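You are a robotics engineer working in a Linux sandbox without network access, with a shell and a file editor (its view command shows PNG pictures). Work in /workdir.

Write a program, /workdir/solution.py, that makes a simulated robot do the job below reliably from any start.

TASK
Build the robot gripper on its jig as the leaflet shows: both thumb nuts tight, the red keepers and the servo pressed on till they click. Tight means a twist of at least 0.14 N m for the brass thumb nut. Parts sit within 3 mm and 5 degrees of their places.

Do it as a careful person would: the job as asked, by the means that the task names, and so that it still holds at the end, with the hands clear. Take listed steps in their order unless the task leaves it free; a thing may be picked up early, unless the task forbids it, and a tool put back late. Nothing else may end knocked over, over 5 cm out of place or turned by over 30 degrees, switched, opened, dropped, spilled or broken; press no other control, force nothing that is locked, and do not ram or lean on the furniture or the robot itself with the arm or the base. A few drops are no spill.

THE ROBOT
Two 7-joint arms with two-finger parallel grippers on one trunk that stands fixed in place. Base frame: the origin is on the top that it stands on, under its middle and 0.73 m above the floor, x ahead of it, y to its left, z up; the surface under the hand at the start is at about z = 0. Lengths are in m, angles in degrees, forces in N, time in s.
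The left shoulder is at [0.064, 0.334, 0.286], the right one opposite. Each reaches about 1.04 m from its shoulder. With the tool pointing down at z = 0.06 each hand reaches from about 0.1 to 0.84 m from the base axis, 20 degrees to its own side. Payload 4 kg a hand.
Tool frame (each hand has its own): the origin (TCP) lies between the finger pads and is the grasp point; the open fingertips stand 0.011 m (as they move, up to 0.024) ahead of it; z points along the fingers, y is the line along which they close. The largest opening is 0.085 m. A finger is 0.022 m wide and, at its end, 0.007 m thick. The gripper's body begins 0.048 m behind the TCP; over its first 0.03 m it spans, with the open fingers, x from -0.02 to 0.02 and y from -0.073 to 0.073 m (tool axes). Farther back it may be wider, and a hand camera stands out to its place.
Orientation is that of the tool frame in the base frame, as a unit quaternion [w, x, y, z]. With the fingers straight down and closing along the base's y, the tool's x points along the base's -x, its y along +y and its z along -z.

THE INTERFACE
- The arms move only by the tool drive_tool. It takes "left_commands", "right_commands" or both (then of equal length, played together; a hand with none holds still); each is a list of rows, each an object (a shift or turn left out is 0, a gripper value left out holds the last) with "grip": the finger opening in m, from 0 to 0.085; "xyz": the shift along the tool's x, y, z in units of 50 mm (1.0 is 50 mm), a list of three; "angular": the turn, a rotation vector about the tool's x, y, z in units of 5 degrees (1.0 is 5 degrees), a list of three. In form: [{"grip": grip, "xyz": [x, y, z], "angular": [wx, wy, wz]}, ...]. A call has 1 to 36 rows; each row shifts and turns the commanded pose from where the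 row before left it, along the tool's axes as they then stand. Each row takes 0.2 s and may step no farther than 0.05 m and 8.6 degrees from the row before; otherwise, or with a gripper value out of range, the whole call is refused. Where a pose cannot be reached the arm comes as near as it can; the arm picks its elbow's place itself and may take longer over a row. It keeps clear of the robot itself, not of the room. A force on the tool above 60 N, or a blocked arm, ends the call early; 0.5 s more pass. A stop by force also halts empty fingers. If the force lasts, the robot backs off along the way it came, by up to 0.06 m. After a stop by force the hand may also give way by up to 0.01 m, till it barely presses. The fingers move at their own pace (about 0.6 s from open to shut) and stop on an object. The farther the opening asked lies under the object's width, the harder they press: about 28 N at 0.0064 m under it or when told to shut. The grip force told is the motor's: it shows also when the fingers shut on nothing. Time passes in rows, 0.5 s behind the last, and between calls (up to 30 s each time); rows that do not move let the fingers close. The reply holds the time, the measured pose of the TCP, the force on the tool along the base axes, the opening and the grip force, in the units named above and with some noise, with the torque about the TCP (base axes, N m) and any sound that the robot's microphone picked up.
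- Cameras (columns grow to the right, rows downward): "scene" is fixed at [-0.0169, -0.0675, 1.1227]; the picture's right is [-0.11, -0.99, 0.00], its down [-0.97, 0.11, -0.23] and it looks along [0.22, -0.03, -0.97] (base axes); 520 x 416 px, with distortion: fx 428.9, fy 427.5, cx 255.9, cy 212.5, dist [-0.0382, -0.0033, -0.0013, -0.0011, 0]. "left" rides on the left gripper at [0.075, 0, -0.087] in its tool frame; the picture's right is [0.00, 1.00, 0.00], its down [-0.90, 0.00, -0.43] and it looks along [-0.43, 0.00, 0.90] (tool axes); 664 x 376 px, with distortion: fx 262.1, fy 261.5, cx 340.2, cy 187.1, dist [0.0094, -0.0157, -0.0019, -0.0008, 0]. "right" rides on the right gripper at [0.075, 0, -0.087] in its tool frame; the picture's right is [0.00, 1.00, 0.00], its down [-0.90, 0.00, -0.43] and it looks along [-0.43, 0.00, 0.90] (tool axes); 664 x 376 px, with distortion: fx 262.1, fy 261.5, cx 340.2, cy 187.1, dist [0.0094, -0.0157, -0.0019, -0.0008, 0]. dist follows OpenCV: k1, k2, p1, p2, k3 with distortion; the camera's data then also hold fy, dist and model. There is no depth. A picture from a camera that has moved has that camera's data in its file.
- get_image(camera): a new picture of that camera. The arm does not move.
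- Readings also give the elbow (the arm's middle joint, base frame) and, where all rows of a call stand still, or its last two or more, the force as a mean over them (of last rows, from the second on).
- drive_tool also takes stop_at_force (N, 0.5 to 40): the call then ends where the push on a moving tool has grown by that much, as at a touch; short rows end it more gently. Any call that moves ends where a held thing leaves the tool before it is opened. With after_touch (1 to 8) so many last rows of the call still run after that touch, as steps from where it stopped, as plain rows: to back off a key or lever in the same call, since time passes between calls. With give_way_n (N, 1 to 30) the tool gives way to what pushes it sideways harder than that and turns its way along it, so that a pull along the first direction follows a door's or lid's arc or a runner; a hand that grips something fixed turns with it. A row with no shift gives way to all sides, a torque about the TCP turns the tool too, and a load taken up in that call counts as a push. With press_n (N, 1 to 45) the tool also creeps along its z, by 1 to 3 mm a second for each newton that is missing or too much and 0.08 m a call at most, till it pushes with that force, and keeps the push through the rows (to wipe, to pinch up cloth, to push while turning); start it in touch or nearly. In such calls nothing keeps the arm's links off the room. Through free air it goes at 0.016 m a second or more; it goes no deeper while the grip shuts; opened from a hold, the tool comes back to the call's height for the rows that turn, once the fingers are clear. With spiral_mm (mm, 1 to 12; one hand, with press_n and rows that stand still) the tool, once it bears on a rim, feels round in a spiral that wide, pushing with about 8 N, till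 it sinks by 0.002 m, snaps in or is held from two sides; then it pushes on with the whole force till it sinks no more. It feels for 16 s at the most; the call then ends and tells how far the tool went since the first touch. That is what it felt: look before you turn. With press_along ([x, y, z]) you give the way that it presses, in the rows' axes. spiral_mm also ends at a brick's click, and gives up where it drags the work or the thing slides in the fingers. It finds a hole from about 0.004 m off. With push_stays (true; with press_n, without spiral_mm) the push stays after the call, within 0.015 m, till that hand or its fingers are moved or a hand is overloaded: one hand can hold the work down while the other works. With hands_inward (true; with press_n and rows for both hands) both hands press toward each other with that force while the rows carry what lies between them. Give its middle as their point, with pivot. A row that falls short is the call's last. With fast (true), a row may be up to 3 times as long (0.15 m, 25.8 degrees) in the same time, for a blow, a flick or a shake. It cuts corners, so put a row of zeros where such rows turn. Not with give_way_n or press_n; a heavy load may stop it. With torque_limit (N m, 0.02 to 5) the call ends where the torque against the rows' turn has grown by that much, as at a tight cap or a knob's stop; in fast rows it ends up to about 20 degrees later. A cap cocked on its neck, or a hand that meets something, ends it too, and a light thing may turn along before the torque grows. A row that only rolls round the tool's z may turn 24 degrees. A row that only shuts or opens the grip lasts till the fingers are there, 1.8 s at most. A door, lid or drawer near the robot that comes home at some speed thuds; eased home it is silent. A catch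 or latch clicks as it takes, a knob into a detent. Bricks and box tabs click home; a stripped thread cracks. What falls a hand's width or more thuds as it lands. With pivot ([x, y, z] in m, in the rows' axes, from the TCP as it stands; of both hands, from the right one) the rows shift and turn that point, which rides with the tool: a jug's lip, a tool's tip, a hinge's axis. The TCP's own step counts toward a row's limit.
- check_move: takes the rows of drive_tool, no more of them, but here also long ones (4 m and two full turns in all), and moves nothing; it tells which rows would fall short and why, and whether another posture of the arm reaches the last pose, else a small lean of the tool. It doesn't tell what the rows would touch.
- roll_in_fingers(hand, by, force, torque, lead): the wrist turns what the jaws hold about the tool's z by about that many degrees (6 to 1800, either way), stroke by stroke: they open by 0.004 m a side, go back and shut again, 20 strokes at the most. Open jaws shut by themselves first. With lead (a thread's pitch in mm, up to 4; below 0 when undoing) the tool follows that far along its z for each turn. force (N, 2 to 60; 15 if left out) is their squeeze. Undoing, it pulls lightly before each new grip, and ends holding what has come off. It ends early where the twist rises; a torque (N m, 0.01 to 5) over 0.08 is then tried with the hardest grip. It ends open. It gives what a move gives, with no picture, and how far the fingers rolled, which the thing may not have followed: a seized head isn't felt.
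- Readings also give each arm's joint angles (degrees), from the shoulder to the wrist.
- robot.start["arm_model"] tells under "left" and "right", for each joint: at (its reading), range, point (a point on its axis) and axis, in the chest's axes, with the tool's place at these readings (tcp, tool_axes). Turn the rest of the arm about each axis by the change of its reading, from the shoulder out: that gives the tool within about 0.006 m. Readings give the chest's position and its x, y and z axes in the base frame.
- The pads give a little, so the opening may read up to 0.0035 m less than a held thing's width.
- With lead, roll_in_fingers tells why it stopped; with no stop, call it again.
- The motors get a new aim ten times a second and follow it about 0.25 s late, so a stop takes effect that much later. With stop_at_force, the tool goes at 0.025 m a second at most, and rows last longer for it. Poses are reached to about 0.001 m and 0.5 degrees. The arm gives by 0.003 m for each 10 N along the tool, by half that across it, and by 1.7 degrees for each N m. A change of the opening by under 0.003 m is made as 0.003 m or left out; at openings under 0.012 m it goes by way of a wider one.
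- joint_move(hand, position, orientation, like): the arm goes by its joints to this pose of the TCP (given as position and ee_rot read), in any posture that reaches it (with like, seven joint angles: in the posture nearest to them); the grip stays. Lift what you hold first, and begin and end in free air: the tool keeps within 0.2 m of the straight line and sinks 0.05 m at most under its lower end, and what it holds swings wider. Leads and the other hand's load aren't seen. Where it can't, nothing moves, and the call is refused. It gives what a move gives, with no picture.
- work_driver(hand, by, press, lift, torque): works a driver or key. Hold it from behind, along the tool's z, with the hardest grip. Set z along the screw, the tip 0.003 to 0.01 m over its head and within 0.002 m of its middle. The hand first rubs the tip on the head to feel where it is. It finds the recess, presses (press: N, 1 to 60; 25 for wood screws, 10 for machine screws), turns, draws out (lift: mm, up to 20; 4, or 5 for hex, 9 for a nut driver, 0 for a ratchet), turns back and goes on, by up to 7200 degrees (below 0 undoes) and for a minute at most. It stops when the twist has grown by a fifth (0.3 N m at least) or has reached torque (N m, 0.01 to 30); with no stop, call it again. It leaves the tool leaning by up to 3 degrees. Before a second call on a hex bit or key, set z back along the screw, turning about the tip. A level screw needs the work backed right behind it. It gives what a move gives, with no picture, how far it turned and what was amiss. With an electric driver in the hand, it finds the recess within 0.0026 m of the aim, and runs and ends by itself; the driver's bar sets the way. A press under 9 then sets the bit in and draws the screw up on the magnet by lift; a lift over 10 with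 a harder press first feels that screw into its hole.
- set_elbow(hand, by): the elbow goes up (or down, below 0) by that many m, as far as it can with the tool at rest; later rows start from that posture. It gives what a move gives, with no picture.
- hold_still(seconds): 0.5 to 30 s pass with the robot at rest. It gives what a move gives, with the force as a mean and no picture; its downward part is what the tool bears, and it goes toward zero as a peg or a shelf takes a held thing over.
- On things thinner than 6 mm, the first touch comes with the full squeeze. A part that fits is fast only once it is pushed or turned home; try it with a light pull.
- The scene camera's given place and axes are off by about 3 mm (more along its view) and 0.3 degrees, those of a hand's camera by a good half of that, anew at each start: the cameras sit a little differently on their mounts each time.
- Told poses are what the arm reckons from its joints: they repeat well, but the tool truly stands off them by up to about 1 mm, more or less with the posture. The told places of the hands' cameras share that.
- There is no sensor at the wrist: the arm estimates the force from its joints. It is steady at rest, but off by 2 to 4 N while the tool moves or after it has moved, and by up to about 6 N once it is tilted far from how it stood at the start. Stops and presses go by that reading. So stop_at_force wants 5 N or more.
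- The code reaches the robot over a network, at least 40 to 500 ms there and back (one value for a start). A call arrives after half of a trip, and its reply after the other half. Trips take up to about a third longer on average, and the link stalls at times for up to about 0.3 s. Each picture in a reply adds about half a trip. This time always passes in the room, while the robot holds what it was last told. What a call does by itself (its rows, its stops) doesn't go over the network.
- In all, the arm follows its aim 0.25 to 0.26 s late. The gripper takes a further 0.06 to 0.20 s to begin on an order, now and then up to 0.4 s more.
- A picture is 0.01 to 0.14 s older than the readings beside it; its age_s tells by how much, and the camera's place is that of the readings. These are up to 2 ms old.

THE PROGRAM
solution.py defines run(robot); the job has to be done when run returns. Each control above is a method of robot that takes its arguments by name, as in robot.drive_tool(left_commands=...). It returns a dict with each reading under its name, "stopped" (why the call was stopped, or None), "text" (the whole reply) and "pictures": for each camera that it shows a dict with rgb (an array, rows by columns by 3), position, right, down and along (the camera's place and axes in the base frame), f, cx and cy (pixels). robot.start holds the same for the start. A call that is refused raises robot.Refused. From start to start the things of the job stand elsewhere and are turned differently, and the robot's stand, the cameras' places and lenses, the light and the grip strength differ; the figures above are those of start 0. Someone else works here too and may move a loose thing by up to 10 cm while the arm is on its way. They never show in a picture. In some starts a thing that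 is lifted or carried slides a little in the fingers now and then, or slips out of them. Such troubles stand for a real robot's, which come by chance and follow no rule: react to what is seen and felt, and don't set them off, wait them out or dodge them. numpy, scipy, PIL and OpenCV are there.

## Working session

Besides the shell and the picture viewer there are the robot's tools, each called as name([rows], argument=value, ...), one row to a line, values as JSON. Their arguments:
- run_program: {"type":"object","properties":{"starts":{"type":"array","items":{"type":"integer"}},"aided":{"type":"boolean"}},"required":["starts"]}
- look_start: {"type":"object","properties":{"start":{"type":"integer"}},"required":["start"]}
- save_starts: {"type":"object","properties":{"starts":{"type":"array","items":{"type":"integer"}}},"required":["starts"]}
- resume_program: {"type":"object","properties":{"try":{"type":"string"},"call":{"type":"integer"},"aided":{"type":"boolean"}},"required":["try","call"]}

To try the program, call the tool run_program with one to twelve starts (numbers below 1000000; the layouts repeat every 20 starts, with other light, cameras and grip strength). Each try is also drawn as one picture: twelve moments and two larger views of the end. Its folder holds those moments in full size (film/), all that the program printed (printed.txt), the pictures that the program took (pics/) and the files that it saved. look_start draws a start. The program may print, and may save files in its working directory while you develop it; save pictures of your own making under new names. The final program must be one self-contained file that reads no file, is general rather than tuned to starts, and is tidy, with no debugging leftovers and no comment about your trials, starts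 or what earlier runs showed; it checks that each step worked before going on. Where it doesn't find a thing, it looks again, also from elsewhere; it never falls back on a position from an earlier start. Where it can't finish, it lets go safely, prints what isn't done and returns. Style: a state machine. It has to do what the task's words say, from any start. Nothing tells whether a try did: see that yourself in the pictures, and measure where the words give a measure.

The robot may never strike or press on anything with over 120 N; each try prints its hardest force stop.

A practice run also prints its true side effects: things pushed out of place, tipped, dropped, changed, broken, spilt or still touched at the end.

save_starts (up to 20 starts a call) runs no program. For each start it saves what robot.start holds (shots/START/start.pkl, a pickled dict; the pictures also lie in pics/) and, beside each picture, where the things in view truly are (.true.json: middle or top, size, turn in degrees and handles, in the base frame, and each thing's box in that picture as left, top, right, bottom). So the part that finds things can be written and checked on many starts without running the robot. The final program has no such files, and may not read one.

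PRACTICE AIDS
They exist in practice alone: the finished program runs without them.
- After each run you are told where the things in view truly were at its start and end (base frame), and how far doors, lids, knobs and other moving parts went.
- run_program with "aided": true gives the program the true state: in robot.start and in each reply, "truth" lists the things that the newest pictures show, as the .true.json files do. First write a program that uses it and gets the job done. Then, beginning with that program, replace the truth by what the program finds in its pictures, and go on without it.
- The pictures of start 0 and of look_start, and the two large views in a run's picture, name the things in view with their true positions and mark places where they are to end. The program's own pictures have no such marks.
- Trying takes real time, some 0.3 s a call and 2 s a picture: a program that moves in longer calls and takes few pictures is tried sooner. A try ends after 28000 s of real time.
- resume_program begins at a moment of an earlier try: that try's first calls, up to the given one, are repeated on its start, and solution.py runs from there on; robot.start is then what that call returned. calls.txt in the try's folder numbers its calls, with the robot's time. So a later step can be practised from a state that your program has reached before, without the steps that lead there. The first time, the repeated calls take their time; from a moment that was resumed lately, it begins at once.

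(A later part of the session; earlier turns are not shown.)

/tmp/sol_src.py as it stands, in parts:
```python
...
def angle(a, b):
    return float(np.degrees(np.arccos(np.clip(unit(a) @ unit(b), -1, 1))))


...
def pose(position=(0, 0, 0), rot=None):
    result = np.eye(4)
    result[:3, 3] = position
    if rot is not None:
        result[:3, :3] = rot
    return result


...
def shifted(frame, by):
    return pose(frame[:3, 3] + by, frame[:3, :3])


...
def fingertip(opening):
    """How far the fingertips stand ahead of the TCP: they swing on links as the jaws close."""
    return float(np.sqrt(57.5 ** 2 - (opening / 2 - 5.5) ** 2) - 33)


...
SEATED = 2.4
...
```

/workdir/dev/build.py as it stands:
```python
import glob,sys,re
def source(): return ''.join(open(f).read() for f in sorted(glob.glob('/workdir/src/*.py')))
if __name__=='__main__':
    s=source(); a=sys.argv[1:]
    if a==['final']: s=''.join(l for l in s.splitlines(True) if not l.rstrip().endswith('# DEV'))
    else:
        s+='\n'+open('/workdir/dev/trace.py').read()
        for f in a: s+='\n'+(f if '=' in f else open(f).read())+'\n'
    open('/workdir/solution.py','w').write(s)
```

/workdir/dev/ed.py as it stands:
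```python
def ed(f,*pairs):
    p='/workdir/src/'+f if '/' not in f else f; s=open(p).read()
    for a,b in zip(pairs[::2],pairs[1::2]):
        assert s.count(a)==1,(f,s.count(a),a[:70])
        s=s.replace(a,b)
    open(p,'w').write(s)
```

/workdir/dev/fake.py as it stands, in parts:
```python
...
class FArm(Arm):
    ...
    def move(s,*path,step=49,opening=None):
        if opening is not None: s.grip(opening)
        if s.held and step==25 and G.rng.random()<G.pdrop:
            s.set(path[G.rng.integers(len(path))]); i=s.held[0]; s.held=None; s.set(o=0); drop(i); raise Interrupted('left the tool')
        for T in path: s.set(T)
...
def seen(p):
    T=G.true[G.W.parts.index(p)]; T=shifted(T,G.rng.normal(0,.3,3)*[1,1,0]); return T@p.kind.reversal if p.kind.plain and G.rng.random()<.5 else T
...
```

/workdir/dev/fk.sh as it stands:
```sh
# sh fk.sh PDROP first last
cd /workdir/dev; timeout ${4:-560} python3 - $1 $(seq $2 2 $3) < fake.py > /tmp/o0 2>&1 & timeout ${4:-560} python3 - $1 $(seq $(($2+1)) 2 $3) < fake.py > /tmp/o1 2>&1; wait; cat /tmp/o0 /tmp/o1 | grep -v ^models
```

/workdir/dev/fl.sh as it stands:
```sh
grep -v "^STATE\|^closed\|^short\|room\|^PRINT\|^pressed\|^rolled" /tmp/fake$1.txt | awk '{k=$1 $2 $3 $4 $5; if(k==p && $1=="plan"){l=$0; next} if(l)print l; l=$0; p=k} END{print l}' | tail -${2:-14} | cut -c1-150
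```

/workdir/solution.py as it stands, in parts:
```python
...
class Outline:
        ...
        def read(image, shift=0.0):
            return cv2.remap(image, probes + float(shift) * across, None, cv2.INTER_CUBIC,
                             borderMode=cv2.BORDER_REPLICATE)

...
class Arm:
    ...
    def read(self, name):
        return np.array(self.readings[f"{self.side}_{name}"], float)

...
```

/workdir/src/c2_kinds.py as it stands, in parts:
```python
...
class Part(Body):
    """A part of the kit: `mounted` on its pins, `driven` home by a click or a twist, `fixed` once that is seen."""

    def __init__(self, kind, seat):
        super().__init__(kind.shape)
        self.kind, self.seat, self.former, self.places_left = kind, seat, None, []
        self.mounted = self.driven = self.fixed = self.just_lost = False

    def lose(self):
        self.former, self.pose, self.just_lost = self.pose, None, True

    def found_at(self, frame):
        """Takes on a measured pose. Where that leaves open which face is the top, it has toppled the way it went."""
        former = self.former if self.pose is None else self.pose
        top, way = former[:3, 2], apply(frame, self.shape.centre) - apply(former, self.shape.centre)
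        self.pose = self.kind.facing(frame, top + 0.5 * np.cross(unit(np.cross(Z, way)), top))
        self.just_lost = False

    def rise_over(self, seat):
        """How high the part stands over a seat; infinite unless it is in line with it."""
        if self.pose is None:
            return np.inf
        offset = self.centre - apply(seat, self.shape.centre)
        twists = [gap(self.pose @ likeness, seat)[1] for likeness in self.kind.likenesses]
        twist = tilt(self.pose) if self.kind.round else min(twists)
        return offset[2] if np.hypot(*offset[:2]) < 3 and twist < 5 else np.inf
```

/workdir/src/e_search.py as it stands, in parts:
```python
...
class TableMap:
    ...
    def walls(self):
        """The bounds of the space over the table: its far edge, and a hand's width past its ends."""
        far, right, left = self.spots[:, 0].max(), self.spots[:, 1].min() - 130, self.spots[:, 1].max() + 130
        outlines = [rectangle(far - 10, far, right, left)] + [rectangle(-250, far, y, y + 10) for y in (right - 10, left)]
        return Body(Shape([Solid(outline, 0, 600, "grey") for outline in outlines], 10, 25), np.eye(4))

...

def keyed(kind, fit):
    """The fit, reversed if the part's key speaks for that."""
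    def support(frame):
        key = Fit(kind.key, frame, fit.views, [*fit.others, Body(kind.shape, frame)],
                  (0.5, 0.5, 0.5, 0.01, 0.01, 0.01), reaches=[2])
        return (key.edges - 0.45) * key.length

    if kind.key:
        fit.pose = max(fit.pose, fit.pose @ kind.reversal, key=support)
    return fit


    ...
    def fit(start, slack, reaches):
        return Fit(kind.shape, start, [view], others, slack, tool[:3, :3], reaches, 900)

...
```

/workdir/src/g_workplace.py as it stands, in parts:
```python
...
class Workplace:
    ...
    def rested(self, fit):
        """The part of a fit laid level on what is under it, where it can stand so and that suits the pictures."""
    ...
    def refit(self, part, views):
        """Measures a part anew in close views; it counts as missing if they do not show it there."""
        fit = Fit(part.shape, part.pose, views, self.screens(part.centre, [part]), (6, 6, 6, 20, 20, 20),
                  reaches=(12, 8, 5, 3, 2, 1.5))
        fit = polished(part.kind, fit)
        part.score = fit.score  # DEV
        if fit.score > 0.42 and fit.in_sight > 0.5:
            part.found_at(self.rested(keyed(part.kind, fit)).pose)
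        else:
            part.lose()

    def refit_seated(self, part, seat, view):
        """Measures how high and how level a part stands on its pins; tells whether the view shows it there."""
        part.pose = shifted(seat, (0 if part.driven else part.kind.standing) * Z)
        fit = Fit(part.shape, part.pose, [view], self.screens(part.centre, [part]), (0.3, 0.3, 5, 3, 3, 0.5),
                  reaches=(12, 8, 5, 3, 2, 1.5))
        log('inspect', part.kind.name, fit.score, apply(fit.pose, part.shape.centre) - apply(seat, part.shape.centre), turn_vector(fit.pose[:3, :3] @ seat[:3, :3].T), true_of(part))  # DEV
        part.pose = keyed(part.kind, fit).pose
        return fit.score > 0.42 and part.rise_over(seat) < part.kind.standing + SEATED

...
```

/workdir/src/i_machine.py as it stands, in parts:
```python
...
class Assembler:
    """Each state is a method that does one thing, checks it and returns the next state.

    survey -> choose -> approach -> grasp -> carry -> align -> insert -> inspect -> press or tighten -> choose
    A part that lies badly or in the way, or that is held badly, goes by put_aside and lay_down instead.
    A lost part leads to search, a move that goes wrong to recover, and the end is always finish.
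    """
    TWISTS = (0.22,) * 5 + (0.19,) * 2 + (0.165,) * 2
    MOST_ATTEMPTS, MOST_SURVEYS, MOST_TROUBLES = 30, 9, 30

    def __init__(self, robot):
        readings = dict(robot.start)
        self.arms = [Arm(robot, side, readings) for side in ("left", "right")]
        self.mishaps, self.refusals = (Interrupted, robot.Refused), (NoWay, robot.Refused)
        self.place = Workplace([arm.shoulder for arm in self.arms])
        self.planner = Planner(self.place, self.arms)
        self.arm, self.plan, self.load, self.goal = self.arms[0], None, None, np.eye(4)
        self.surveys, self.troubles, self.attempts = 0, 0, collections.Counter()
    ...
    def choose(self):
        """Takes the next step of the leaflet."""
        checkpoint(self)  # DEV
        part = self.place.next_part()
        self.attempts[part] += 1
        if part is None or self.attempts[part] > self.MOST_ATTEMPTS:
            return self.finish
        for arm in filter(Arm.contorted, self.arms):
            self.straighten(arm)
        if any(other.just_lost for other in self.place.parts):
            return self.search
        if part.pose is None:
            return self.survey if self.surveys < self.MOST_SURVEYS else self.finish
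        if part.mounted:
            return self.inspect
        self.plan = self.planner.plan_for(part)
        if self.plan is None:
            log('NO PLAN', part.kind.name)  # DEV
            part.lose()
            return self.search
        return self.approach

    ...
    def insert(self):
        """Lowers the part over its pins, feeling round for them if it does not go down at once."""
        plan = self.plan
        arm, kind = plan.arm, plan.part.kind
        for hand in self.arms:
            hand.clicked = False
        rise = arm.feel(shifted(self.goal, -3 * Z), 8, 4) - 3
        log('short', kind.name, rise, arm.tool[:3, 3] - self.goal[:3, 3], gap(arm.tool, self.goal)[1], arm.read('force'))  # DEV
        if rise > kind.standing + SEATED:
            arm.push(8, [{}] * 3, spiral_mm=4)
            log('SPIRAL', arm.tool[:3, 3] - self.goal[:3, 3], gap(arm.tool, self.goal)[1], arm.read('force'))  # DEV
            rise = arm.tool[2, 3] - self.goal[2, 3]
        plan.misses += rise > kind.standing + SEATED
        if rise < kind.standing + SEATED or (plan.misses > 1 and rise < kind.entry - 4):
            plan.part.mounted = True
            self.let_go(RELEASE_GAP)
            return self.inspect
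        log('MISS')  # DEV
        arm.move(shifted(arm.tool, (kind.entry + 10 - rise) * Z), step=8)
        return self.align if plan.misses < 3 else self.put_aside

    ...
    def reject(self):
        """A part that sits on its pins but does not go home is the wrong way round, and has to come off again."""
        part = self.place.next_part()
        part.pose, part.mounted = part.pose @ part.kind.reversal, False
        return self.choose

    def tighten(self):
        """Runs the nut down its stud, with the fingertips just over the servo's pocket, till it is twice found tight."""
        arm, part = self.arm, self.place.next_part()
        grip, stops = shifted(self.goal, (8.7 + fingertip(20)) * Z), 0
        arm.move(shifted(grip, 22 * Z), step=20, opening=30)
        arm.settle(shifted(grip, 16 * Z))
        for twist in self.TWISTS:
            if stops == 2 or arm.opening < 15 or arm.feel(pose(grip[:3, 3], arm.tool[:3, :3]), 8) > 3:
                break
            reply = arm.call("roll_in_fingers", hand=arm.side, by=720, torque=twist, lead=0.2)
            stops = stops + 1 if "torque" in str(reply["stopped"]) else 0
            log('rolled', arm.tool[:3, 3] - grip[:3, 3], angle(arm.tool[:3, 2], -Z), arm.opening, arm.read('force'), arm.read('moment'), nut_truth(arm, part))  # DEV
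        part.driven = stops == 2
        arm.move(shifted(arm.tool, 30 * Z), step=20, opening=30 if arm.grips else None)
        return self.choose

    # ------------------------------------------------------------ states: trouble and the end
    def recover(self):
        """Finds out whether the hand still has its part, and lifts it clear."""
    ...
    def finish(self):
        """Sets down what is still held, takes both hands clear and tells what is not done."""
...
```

```bash
cd /workdir; cp -r src /tmp/src_020; cat dev/ed.py; cat src/c0_gripper.py; for s in 20 21 28 32; do echo == $s; grep -n -B3 "TROUBLE" runs/020_start$s/log.txt | cut -c1-170 | head -24; done
```

```text
def ed(f,*pairs):
    p='/workdir/src/'+f if '/' not in f else f; s=open(p).read()
    for a,b in zip(pairs[::2],pairs[1::2]):
        assert s.count(a)==1,(f,s.count(a),a[:70])
        s=s.replace(a,b)
    open(p,'w').write(s)


# ---------------------------------------------------------------- the robot's hand

TINTS = ("green", "red", "orange", "yellow", "brass", "blue", "white", "bright", "black", "grey", "metal")
CAMERA_PLACE = np.array([75.0, 0.0, -87.0])
WIDEST = 85.0
FINGER_BOXES = 9


def fingertip(opening):
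    """How far the fingertips stand ahead of the TCP: they swing on links as the jaws close."""
    return float(np.sqrt(57.5 ** 2 - (opening / 2 - 5.5) ** 2) - 33)


def gripper_boxes(opening, closing_to=None):
    """The hand as boxes in the tool frame; with `closing_to`, the fingers sweep to that opening."""
    outer = opening / 2
    inner = outer if closing_to is None else closing_to / 2
    tip = fingertip(2 * inner)
    finger = [((-11, inner, tip - 7), (11, outer + 7, tip)),
              ((-11.5, inner, tip - 38), (11.5, outer + 12.5, tip - 6)),
              ((-15, inner - 3, tip - 56), (15, outer + 32, tip - 36)),
              ((-20, inner - 5, -98), (20, 63 + outer / 4, tip - 50))]
    boxes = []
    for low, high in finger:
        boxes += [(low, high), ((low[0], -high[1], low[2]), (high[0], -low[1], high[2]))]
    boxes += [((-20, -40, -98), (20, 40, -48)), ((-40, -40, -330), (40, 40, -98)),
              ((38, -16, -125), (101, 16, -79)), ((-58, -18, -119), (-28, 18, -79)),
              ((30, -48, -166), (82, 48, -139))]
    return np.array(boxes, float)


def box_corners(boxes):
    return np.where(np.array(list(itertools.product((0, 1), repeat=3))), boxes[:, 1:], boxes[:, :1])


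def padded(boxes, margin):
    """The hand's boxes with a margin round them, a wider one behind the fingers."""
    margins = np.full((len(boxes), 1, 3), float(margin))
    margins[6:] += 3
    margins[:4, :, 2] *= 0.75
    return boxes + margins * [[-1], [1]]


def headroom(tool, boxes, cloud):
    """How far the boxes can go on along the tool's z before they meet the cloud or the table."""
    room = apply(tool, box_corners(boxes))[..., 2].min() / max(-tool[2, 2], 0.05)
    x, y, z = apply(inverse(tool), cloud).T
    low, high = boxes[:, 0].min(0), boxes[:, 1].max(0)
    near = (x > low[0]) & (x < high[0]) & (y > low[1]) & (y < high[1]) & (z > low[2])
    x, y, z = x[near], y[near], z[near]
    for low, high in boxes:
        room = min(room, z[(x > low[0]) & (x < high[0]) & (y > low[1]) & (y < high[1])].min(initial=1e9) - high[2])
    return room
== 20
34-84 171s held 0.78 d [-0.59  0.19 -1.02] rot [ 0.3  -0.16 -0.03] open 13.30
35-85 172s STATE put_aside
36-87 175s   ! drive_tool {'stopped': 'stopped in row 9 (right hand): the held thing left the tool; the commanded pose is now the measured one', 'stopped in row 9 (right 
37:87 175s TROUBLE stopped in row 9 (right hand): the held thing left the tool; the commanded pose is now the measured one
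--
173-261 448s STATE choose 10:12 273
174-261 448s STATE approach
175-261 448s plan orange link left move cost 27.37 w 60.50 72.50 hold [ 0.  -4.8  0.8] [ 0.    0.5  -0.87] at [ 189. -151.   20.] roll -150 to [ 210. -145.   22.] -62
176:263 454s TROUBLE there is no place to look from
== 21
20-68 152s STATE lay_down
21-69 152s   near 0.79 far 0.79 (0.46 0.59)
22-69 152s held 0.79 d [-0.84  0.42 -0.27] rot [ 0.   0.7 -0.1] open 43.50
23:72 157s TROUBLE there is no place to look from
--
369-506 789s STRAIGHTEN right [ 103.4   76.3  -44.2   70.8   77.   110.3 -160.5]
370-506 789s STATE approach
371-506 789s plan red keeper right move cost 21.85 w 43.86 55.86 hold [ 0.  -3.6 -1.3] [ 0.    0.5  -0.87] at [ 81. 164.  22.] roll -150 to [383.  92.  25.] -112
372:506 789s TROUBLE there is no place to look from
== 28
89-156 299s STATE carry
90-158 302s TESTDROP yellow-dot finger [437.3 520.9 139.8]
91-159 303s   ! drive_tool {'heard': 'thud'}
92:160 305s TROUBLE test drop
--
375-492 1183s held 0.49 d [0.55 1.11 0.05] rot [ 0.51  0.18 -0.04] open 20.00
376-493 1185s STATE carry
377-495 1191s TESTDROP servo [ 400.9 -114.   113.8]
378:497 1194s TROUBLE test drop
--
407-542 1281s part servo ([ 563.2 -187.8   22.9] tilt 103.65) score 0.70 (true-est [ 1.8 -1.2  1.1] tilt 104)
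408-542 1281s STATE grasp
409-542 1281s plan servo right move cost 12.77 w 19.80 31.80 hold [ 3.8 -0.  24.9] [ 0.96 -0.   -0.28] at [ 572. -205.   38.] roll 45 to [ 564. -235.   41.] -146
410:542 1281s TROUBLE the arm finds no way there
--
423-552 1300s part servo ([ 563.4 -188.4   23.1] tilt 103.64) score 0.70 (true-est [ 1.6 -0.6  0.9] tilt 104)
424-552 1300s STATE grasp
425-552 1300s plan servo right move cost 13.76 w 19.80 31.80 hold [-4.2 -0.  24.9] [ 0.96 -0.   -0.28] at [ 573. -207.   46.] roll 46 to [ 536. -163.   43.] 153
426:552 1300s TROUBLE the arm finds no way there
--
439-562 1321s part servo ([ 563.1 -187.4   23.7] tilt 104.10) score 0.70 (true-est [ 1.9 -1.6  0.3] tilt 104)
440-562 1321s STATE grasp
441-562 1321s plan servo right move cost 16.11 w 25.22 37.22 hold [-0.5  1.  18.7] [ 0.8   0.14 -0.59] at [ 571. -207.   39.] roll 22 to [ 553. -202.   36.] 145
442:562 1321s TROUBLE the arm finds no way there
== 32
16-57 111s STATE lay_down
17-58 111s   near 0.79 far 0.81 (1.28 0.12)
18-58 111s held 0.79 d [1.53 0.46 0.96] rot [-0.02  1.7   0.3 ] open 43.70
19:61 116s TROUBLE there is no place to look from
```

```bash
cd /workdir/dev; python3 - <<'E'
from ed import ed
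ed('e_search.py',
'''        """The bounds of the space over the table: its far edge, and a hand's width past its ends."""
        far, right, left = self.spots[:, 0].max(), self.spots[:, 1].min() - 130, self.spots[:, 1].max() + 130
''',
'''        """The bounds of the free space: the table's far edge, and a hand's width past its ends and the parked hands."""
        far, ends = self.spots[:, 0].max(), np.append(self.spots[:, 1], (-640, 600))
        right, left = ends.min() - 130, ends.max() + 130
''',
'''def keyed(kind, fit):
    """The fit, reversed if the part's key speaks for that."""
''',
'''def keyed(kind, fit, top=None):
    """The fit, reversed if the part's key speaks for that. It counts for more if its `top` is known to point that way."""
''',
'''        fit.pose = max(fit.pose, fit.pose @ kind.reversal, key=support)
''',
'''        frames = [fit.pose, fit.pose @ kind.reversal]
        known = [frame for frame in frames if top is not None and angle(frame[:3, 2], top) < 60]
        fit.pose = max(known or frames, key=support)
''')
ed('g_workplace.py',
'''            part.found_at(self.rested(keyed(part.kind, fit)).pose)
''',
'''            part.found_at(self.rested(keyed(part.kind, fit, part.pose[:3, 2] if part.tried else None)).pose)
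''',
'''        part.pose = keyed(part.kind, fit).pose
''',
'''        part.pose = keyed(part.kind, fit, Z).pose
''')
ed('c2_kinds.py',
'''    """A part of the kit: `mounted` on its pins, `driven` home by a click or a twist, `fixed` once that is seen."""
''',
'''    """A part of the kit: `mounted` on its pins, `driven` home by a click or a twist, `fixed` once that is seen.

    If it was `tried` on its pins and did not go home, it is known which way round it is, till it gets lost.
    """
''',
'''        self.mounted = self.driven = self.fixed = self.just_lost = False
''',
'''        self.mounted = self.driven = self.fixed = self.tried = self.just_lost = False
''',
'''        self.former, self.pose, self.just_lost = self.pose, None, True
''',
'''        self.former, self.pose, self.tried, self.just_lost = self.pose, None, False, True
''')
ed('i_machine.py',
'''    A lost part leads to search, a move that goes wrong to recover, and the end is always finish.
''',
'''    A part that does not go home leads to reject, a lost part to search, and a move that goes wrong to recover.
    The end is always finish.
''',
'''    MOST_ATTEMPTS, MOST_SURVEYS, MOST_TROUBLES = 30, 9, 30
''',
'''    MOST_ATTEMPTS, MOST_SURVEYS, MOST_TROUBLES, MOST_SECONDS = 30, 9, 30, 2700
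''',
'''        if part is None or self.attempts[part] > self.MOST_ATTEMPTS:
''',
'''        if part is None or self.attempts[part] > self.MOST_ATTEMPTS or self.arm.readings["clock"] > self.MOST_SECONDS:
''',
'''        """Lowers the part over its pins, feeling round for them if it does not go down at once."""
''',
'''        """Lowers the part over its pins, feeling round for them if it does not go down at once.

        A nut that slips down its stud without catching the thread is upside down.
        """
''',
'''        if rise < kind.standing + SEATED or (plan.misses > 1 and rise < kind.entry - 4):
''',
'''        if kind.round and rise < 1:
            plan.hold, plan.part.tried, plan.misses = kind.reversal @ plan.hold, True, 3
        elif rise < kind.standing + SEATED or (plan.misses > 1 and rise < kind.entry - 4):
''',
'''        part.pose, part.mounted = part.pose @ part.kind.reversal, False
''',
'''        part.pose, part.mounted, part.tried = part.pose @ part.kind.reversal, False, True
''',
'''        grip, stops = shifted(self.goal, (8.7 + fingertip(20)) * Z), 0
''',
'''        grip, tight = shifted(self.goal, (8.7 + fingertip(20)) * Z), []
''',
'''            if stops == 2 or arm.opening < 15 or''','''            if part.driven or arm.opening < 15 or''',
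'''            stops = stops + 1 if "torque" in str(reply["stopped"]) else 0
''',
'''            tight.append("torque" in str(reply["stopped"]))
            part.driven = tight[-2:] == [True, True]
''',
'''        part.driven = stops == 2
        arm.move(shifted(arm.tool, 30 * Z), step=20, opening=30 if arm.grips else None)
        return self.choose
''',
'''        arm.move(shifted(arm.tool, 30 * Z), step=20, opening=30 if arm.grips else None)
        return self.reject if tight == [False] * len(self.TWISTS) else self.choose
''')
E
grep -n "SEATED *=" ../src/*.py; grep -n "keyed\|clock" fake.py trace.py | head; cd ..; python3 dev/build.py X=0; cd dev; sh fk.sh 0 8 11 200
```

```text
../src/c1_parts.py:6:SEATED = 2.4
trace.py:4:class T_: n=0; clock=0; f=None; truth={}; t0=time.process_time()
trace.py:12:    print(f'{T_.n} {T_.clock:.0f}s',*map(fmt_,a),*([time.strftime('%H:%M'),resource.getrusage(0).ru_maxrss//1024] if a[0]=='STATE' and a[1]=='choose' else []),file=T_.f,flush=True)
trace.py:57:            s.put(name,k,r); T_.clock=r.get('clock',T_.clock)
trace.py:59:            ex={a:b for a,b in r.items() if a[:5] not in('left_','chest') and a[:6]!='right_' and a not in('text','truth','pictures','clock','every row is in reach') and b is not None and 'joints allow' not in a}
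8 OK  grasps 17 drops 0 troubles 0 noplan 0 nofollow 0 reject 0 60s
9 OK  grasps 18 drops 0 troubles 0 noplan 0 nofollow 0 reject 0 104s
11 OK  grasps 17 drops 0 troubles 0 noplan 0 nofollow 0 reject 0 46s
```

```bash
cd /workdir/dev; sh fl.sh 10 12; sh fk.sh 0 10 10 150 & (timeout 150 python3 - 0 6 13 < fake.py 2>&1 | grep -v ^models); wait; nproc
```

```text
plan orange link left mount cost 1.4 [379.  19.   5.] t0>0 [ 0.  0. -1.] to [242.  97.  25.]
plan orange link left move cost 17.3 [380.  32.   6.] t90>24 [ 0.    0.98 -0.17] to [ 140. -148.    7.]
plan orange link left mount cost 6.5 [ 140. -148.    5.] t0>0 [ 0.  0. -1.] to [300.  97.  25.]
plan blue gear arm left mount cost 6.3 [314. -74.  17.] t0>0 [ 0.  0. -1.] to [241. 126.  25.]
plan yellow gear arm right mount cost 11.6 [ 342. -189.   16.] t23>0 [-0.17  0.   -0.98] to [301. 126.  28.]
plan wrist stub right mount cost 4.8 [ 512. -231.   11.] t0>0 [-0.17  0.   -0.98] to [271. 224.  25.]
plan red keeper left mount cost 5.2 [ 271. -275.   17.] t0>0 [ 0.  0. -1.] to [323.  97.  34.]
plan cover plate left mount cost 3.6 [416.  91.   8.] t0>0 [-0.17  0.   -0.98] to [274. 160.  37.]
plan thumb nut right move cost 4.2 [ 214. -321.    7.] t0>0 [-0.25  0.43 -0.87] to [ 368. -352.    7.]
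plan thumb nut right mount cost 8.2 [ 368. -352.    7.] t0>0 [ 0.  0. -1.] to [271. 220.  45.]
plan thumb nut left mount cost 2.8 [ 480. -140.    7.] t0>0 [ 0.  0. -1.] to [271. 174.  45.]
plan servo left mount cost 1.4 [403. 224.  20.] t0>0 [ 0.  0. -1.] to [277. 138.  54.]
6 OK  grasps 18 drops 0 troubles 0 noplan 0 nofollow 0 reject 0 57s
13 OK  grasps 18 drops 0 troubles 0 noplan 0 nofollow 0 reject 0 82s
2
```

```bash
cd /workdir/dev; tail -15 /tmp/fake10.txt | cut -c1-200; cat /tmp/o0 | tail; grep -c "^plan" /tmp/fake10.txt; grep -c "^plan" /tmp/fake8.txt;  sh fl.sh 10 40 | head -24
```

```text
plan servo left mount cost 1.7 [404. 224.  20.] t0>0 [ 0.  0. -1.] to [277. 138.  54.]
STATE grasp
plan servo left mount cost 1.4 [403. 224.  20.] t0>0 [ 0.  0. -1.] to [277. 138.  54.]
closed 19.800000000000004 19.800000000000004 (0.0, 9.028692069214343e-15) 30.0
STATE carry
STATE align
  room 10.87400000000003 0.2925183110344444
STATE insert
short servo 1.5 [0.  0.  1.5] 5.411723547779615e-17 [0. 0. 0.]
STATE inspect
STATE press
pressed -6 [ 0.  0. -6.]
STATE choose
STATE finish
PRINT The gripper is built.
49
34
plan wrist stub right move cost 1.4 [283. 160.  19.] t6>0 [ 0.25 -0.   -0.97] to [ 512. -232.   12.]
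plan servo right move cost 0.5 [254.  69.  27.] t6>0 [-0.1   0.   -0.99] to [404. 224.  20.]
plan cover plate right move cost 2.8 [207. 251.  18.] t5>3 [ 0.42  0.   -0.91] to [416.  92.  12.]
plan palm plate left move cost 1.5 [246. 469.  33.] t0>0 [ 0.17 -0.   -0.98] to [272. 680.  21.]
plan palm plate left mount cost 3.5 [273. 680.  21.] t0>0 [-0.17  0.   -0.98] to [271. 160.  29.]
plan blue-dot finger left move cost 1.6 [483. 492.  18.] t3>0 [-0.04 -0.   -1.  ] to [524. 572.  15.]
plan blue-dot finger left mount cost 12.4 [483. 492.  18.] t3>0 [-0.17  0.   -0.98] to [230.  69.  23.]
plan yellow-dot finger left move cost 22.1 [140. 632.  13.] t90>21 [ 0. -1. -0.] to [116. 632.  18.]
plan yellow-dot finger left mount cost 2.2 [116. 632.  15.] t0>0 [ 0.  0. -1.] to [312.  69.  23.]
plan orange link left move cost 8.2 [ 282. -194.    8.] t11>0 [-0.   -0.02 -1.  ] to [380.  20.   5.]
plan orange link left mount cost 1.4 [379.  19.   5.] t0>0 [ 0.  0. -1.] to [242.  97.  25.]
plan orange link left move cost 17.3 [380.  32.   6.] t90>24 [ 0.    0.98 -0.17] to [ 140. -148.    7.]
plan orange link left mount cost 6.5 [ 140. -148.    5.] t0>0 [ 0.  0. -1.] to [300.  97.  25.]
plan blue gear arm left mount cost 6.3 [314. -74.  17.] t0>0 [ 0.  0. -1.] to [241. 126.  25.]
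plan yellow gear arm right mount cost 11.6 [ 342. -189.   16.] t23>0 [-0.17  0.   -0.98] to [301. 126.  28.]
plan wrist stub right mount cost 4.8 [ 512. -231.   11.] t0>0 [-0.17  0.   -0.98] to [271. 224.  25.]
plan red keeper left mount cost 5.2 [ 271. -275.   17.] t0>0 [ 0.  0. -1.] to [323.  97.  34.]
plan cover plate left mount cost 3.6 [416.  91.   8.] t0>0 [-0.17  0.   -0.98] to [274. 160.  37.]
plan thumb nut right move cost 4.2 [ 214. -321.    7.] t0>0 [-0.25  0.43 -0.87] to [ 368. -352.    7.]
plan thumb nut right mount cost 8.2 [ 368. -352.    7.] t0>0 [ 0.  0. -1.] to [271. 220.  45.]
plan thumb nut left mount cost 2.8 [ 480. -140.    7.] t0>0 [ 0.  0. -1.] to [271. 174.  45.]
plan servo left mount cost 1.4 [403. 224.  20.] t0>0 [ 0.  0. -1.] to [277. 138.  54.]
```

```bash
cd /workdir; python3 dev/build.py final; wc solution.py; grep -n "truth\|log(\|log_\|DEV\|open(\|checkpoint\|aim_error\|\.score =" solution.py; awk 'length>125{print FILENAME": "FNR": "length}' solution.py; python3 -m pyflakes solution.py 2>&1 | head; python3 - <<'E'
import ast,builtins,re
s=open('/workdir/solution.py').read(); t=ast.parse(s)
import importlib.util
sp=importlib.util.spec_from_file_location('sol','/workdir/solution.py'); m=importlib.util.module_from_spec(sp); sp.loader.exec_module(m)
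import symtable
def walk(tb):
    for sy in tb.get_symbols():
        if sy.is_global() and sy.is_referenced() and not hasattr(m,sy.get_name()) and not hasattr(builtins,sy.get_name()): print('undefined',tb.get_name(),sy.get_name())
        if tb.get_type()=='function' and sy.is_local() and not sy.is_referenced() and not sy.is_parameter() and sy.get_name()!='_' and not any(sy.get_name() in [x.get_name() for x in c.get_symbols()] for c in tb.get_children()): print('unused',tb.get_name(),sy.get_name())
    for c in tb.get_children(): walk(c)
walk(symtable.symtable(s,'s','exec'))
for n in ast.walk(t):
    if isinstance(n,(ast.FunctionDef,ast.ClassDef)) and len(re.findall(r'\b'+n.name+r'\b',s))<2: print('dead',n.name)
E
sed -n 1,40p solution.py
```

```text
  2088  12977 107959 solution.py
870:        self.score = self.edges * (0.4 + 0.6 * self.colour)
982:                yield abs(np.log(radius / usual)), view, middle, radius
python3.13: No module named pyflakes
unused sample_edges behind
unused leaflet_steps link
unused leaflet_steps keeper
unused leaflet_steps nut
unused classify maps
unused calibrate arm_play
unused best_views points
unused polished rolls
unused neighbours outline
unused unexplained post
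unused rested under
unused overhead position
unused overhead yaws
unused __init__ readings
"""Builds the robot gripper on its jig, step by step as the leaflet shows.

Lengths are in mm and angles in degrees; a pose is a 4 x 4 matrix in the base frame.
"""
import collections
import contextlib
import copy
import functools
import itertools

import cv2
import numpy as np
from scipy import ndimage
from scipy.optimize import least_squares
from scipy.spatial import cKDTree
from scipy.spatial.transform import Rotation

X, Y, Z = np.eye(3)


# ---------------------------------------------------------------- geometry

def unit(v):
    v = np.asarray(v, float)
    return v / np.maximum(np.linalg.norm(v, axis=-1, keepdims=True), 1e-9)


def turn(axis, degrees):
    return cv2.Rodrigues(unit(axis) * np.radians(degrees))[0]


def turn_vector(rot):
    return np.degrees(Rotation.from_matrix(rot).as_rotvec())


def turn_between(a, b):
    """The shortest rotation that takes direction a to direction b."""
    return turn(np.cross(a, b), angle(a, b))
```

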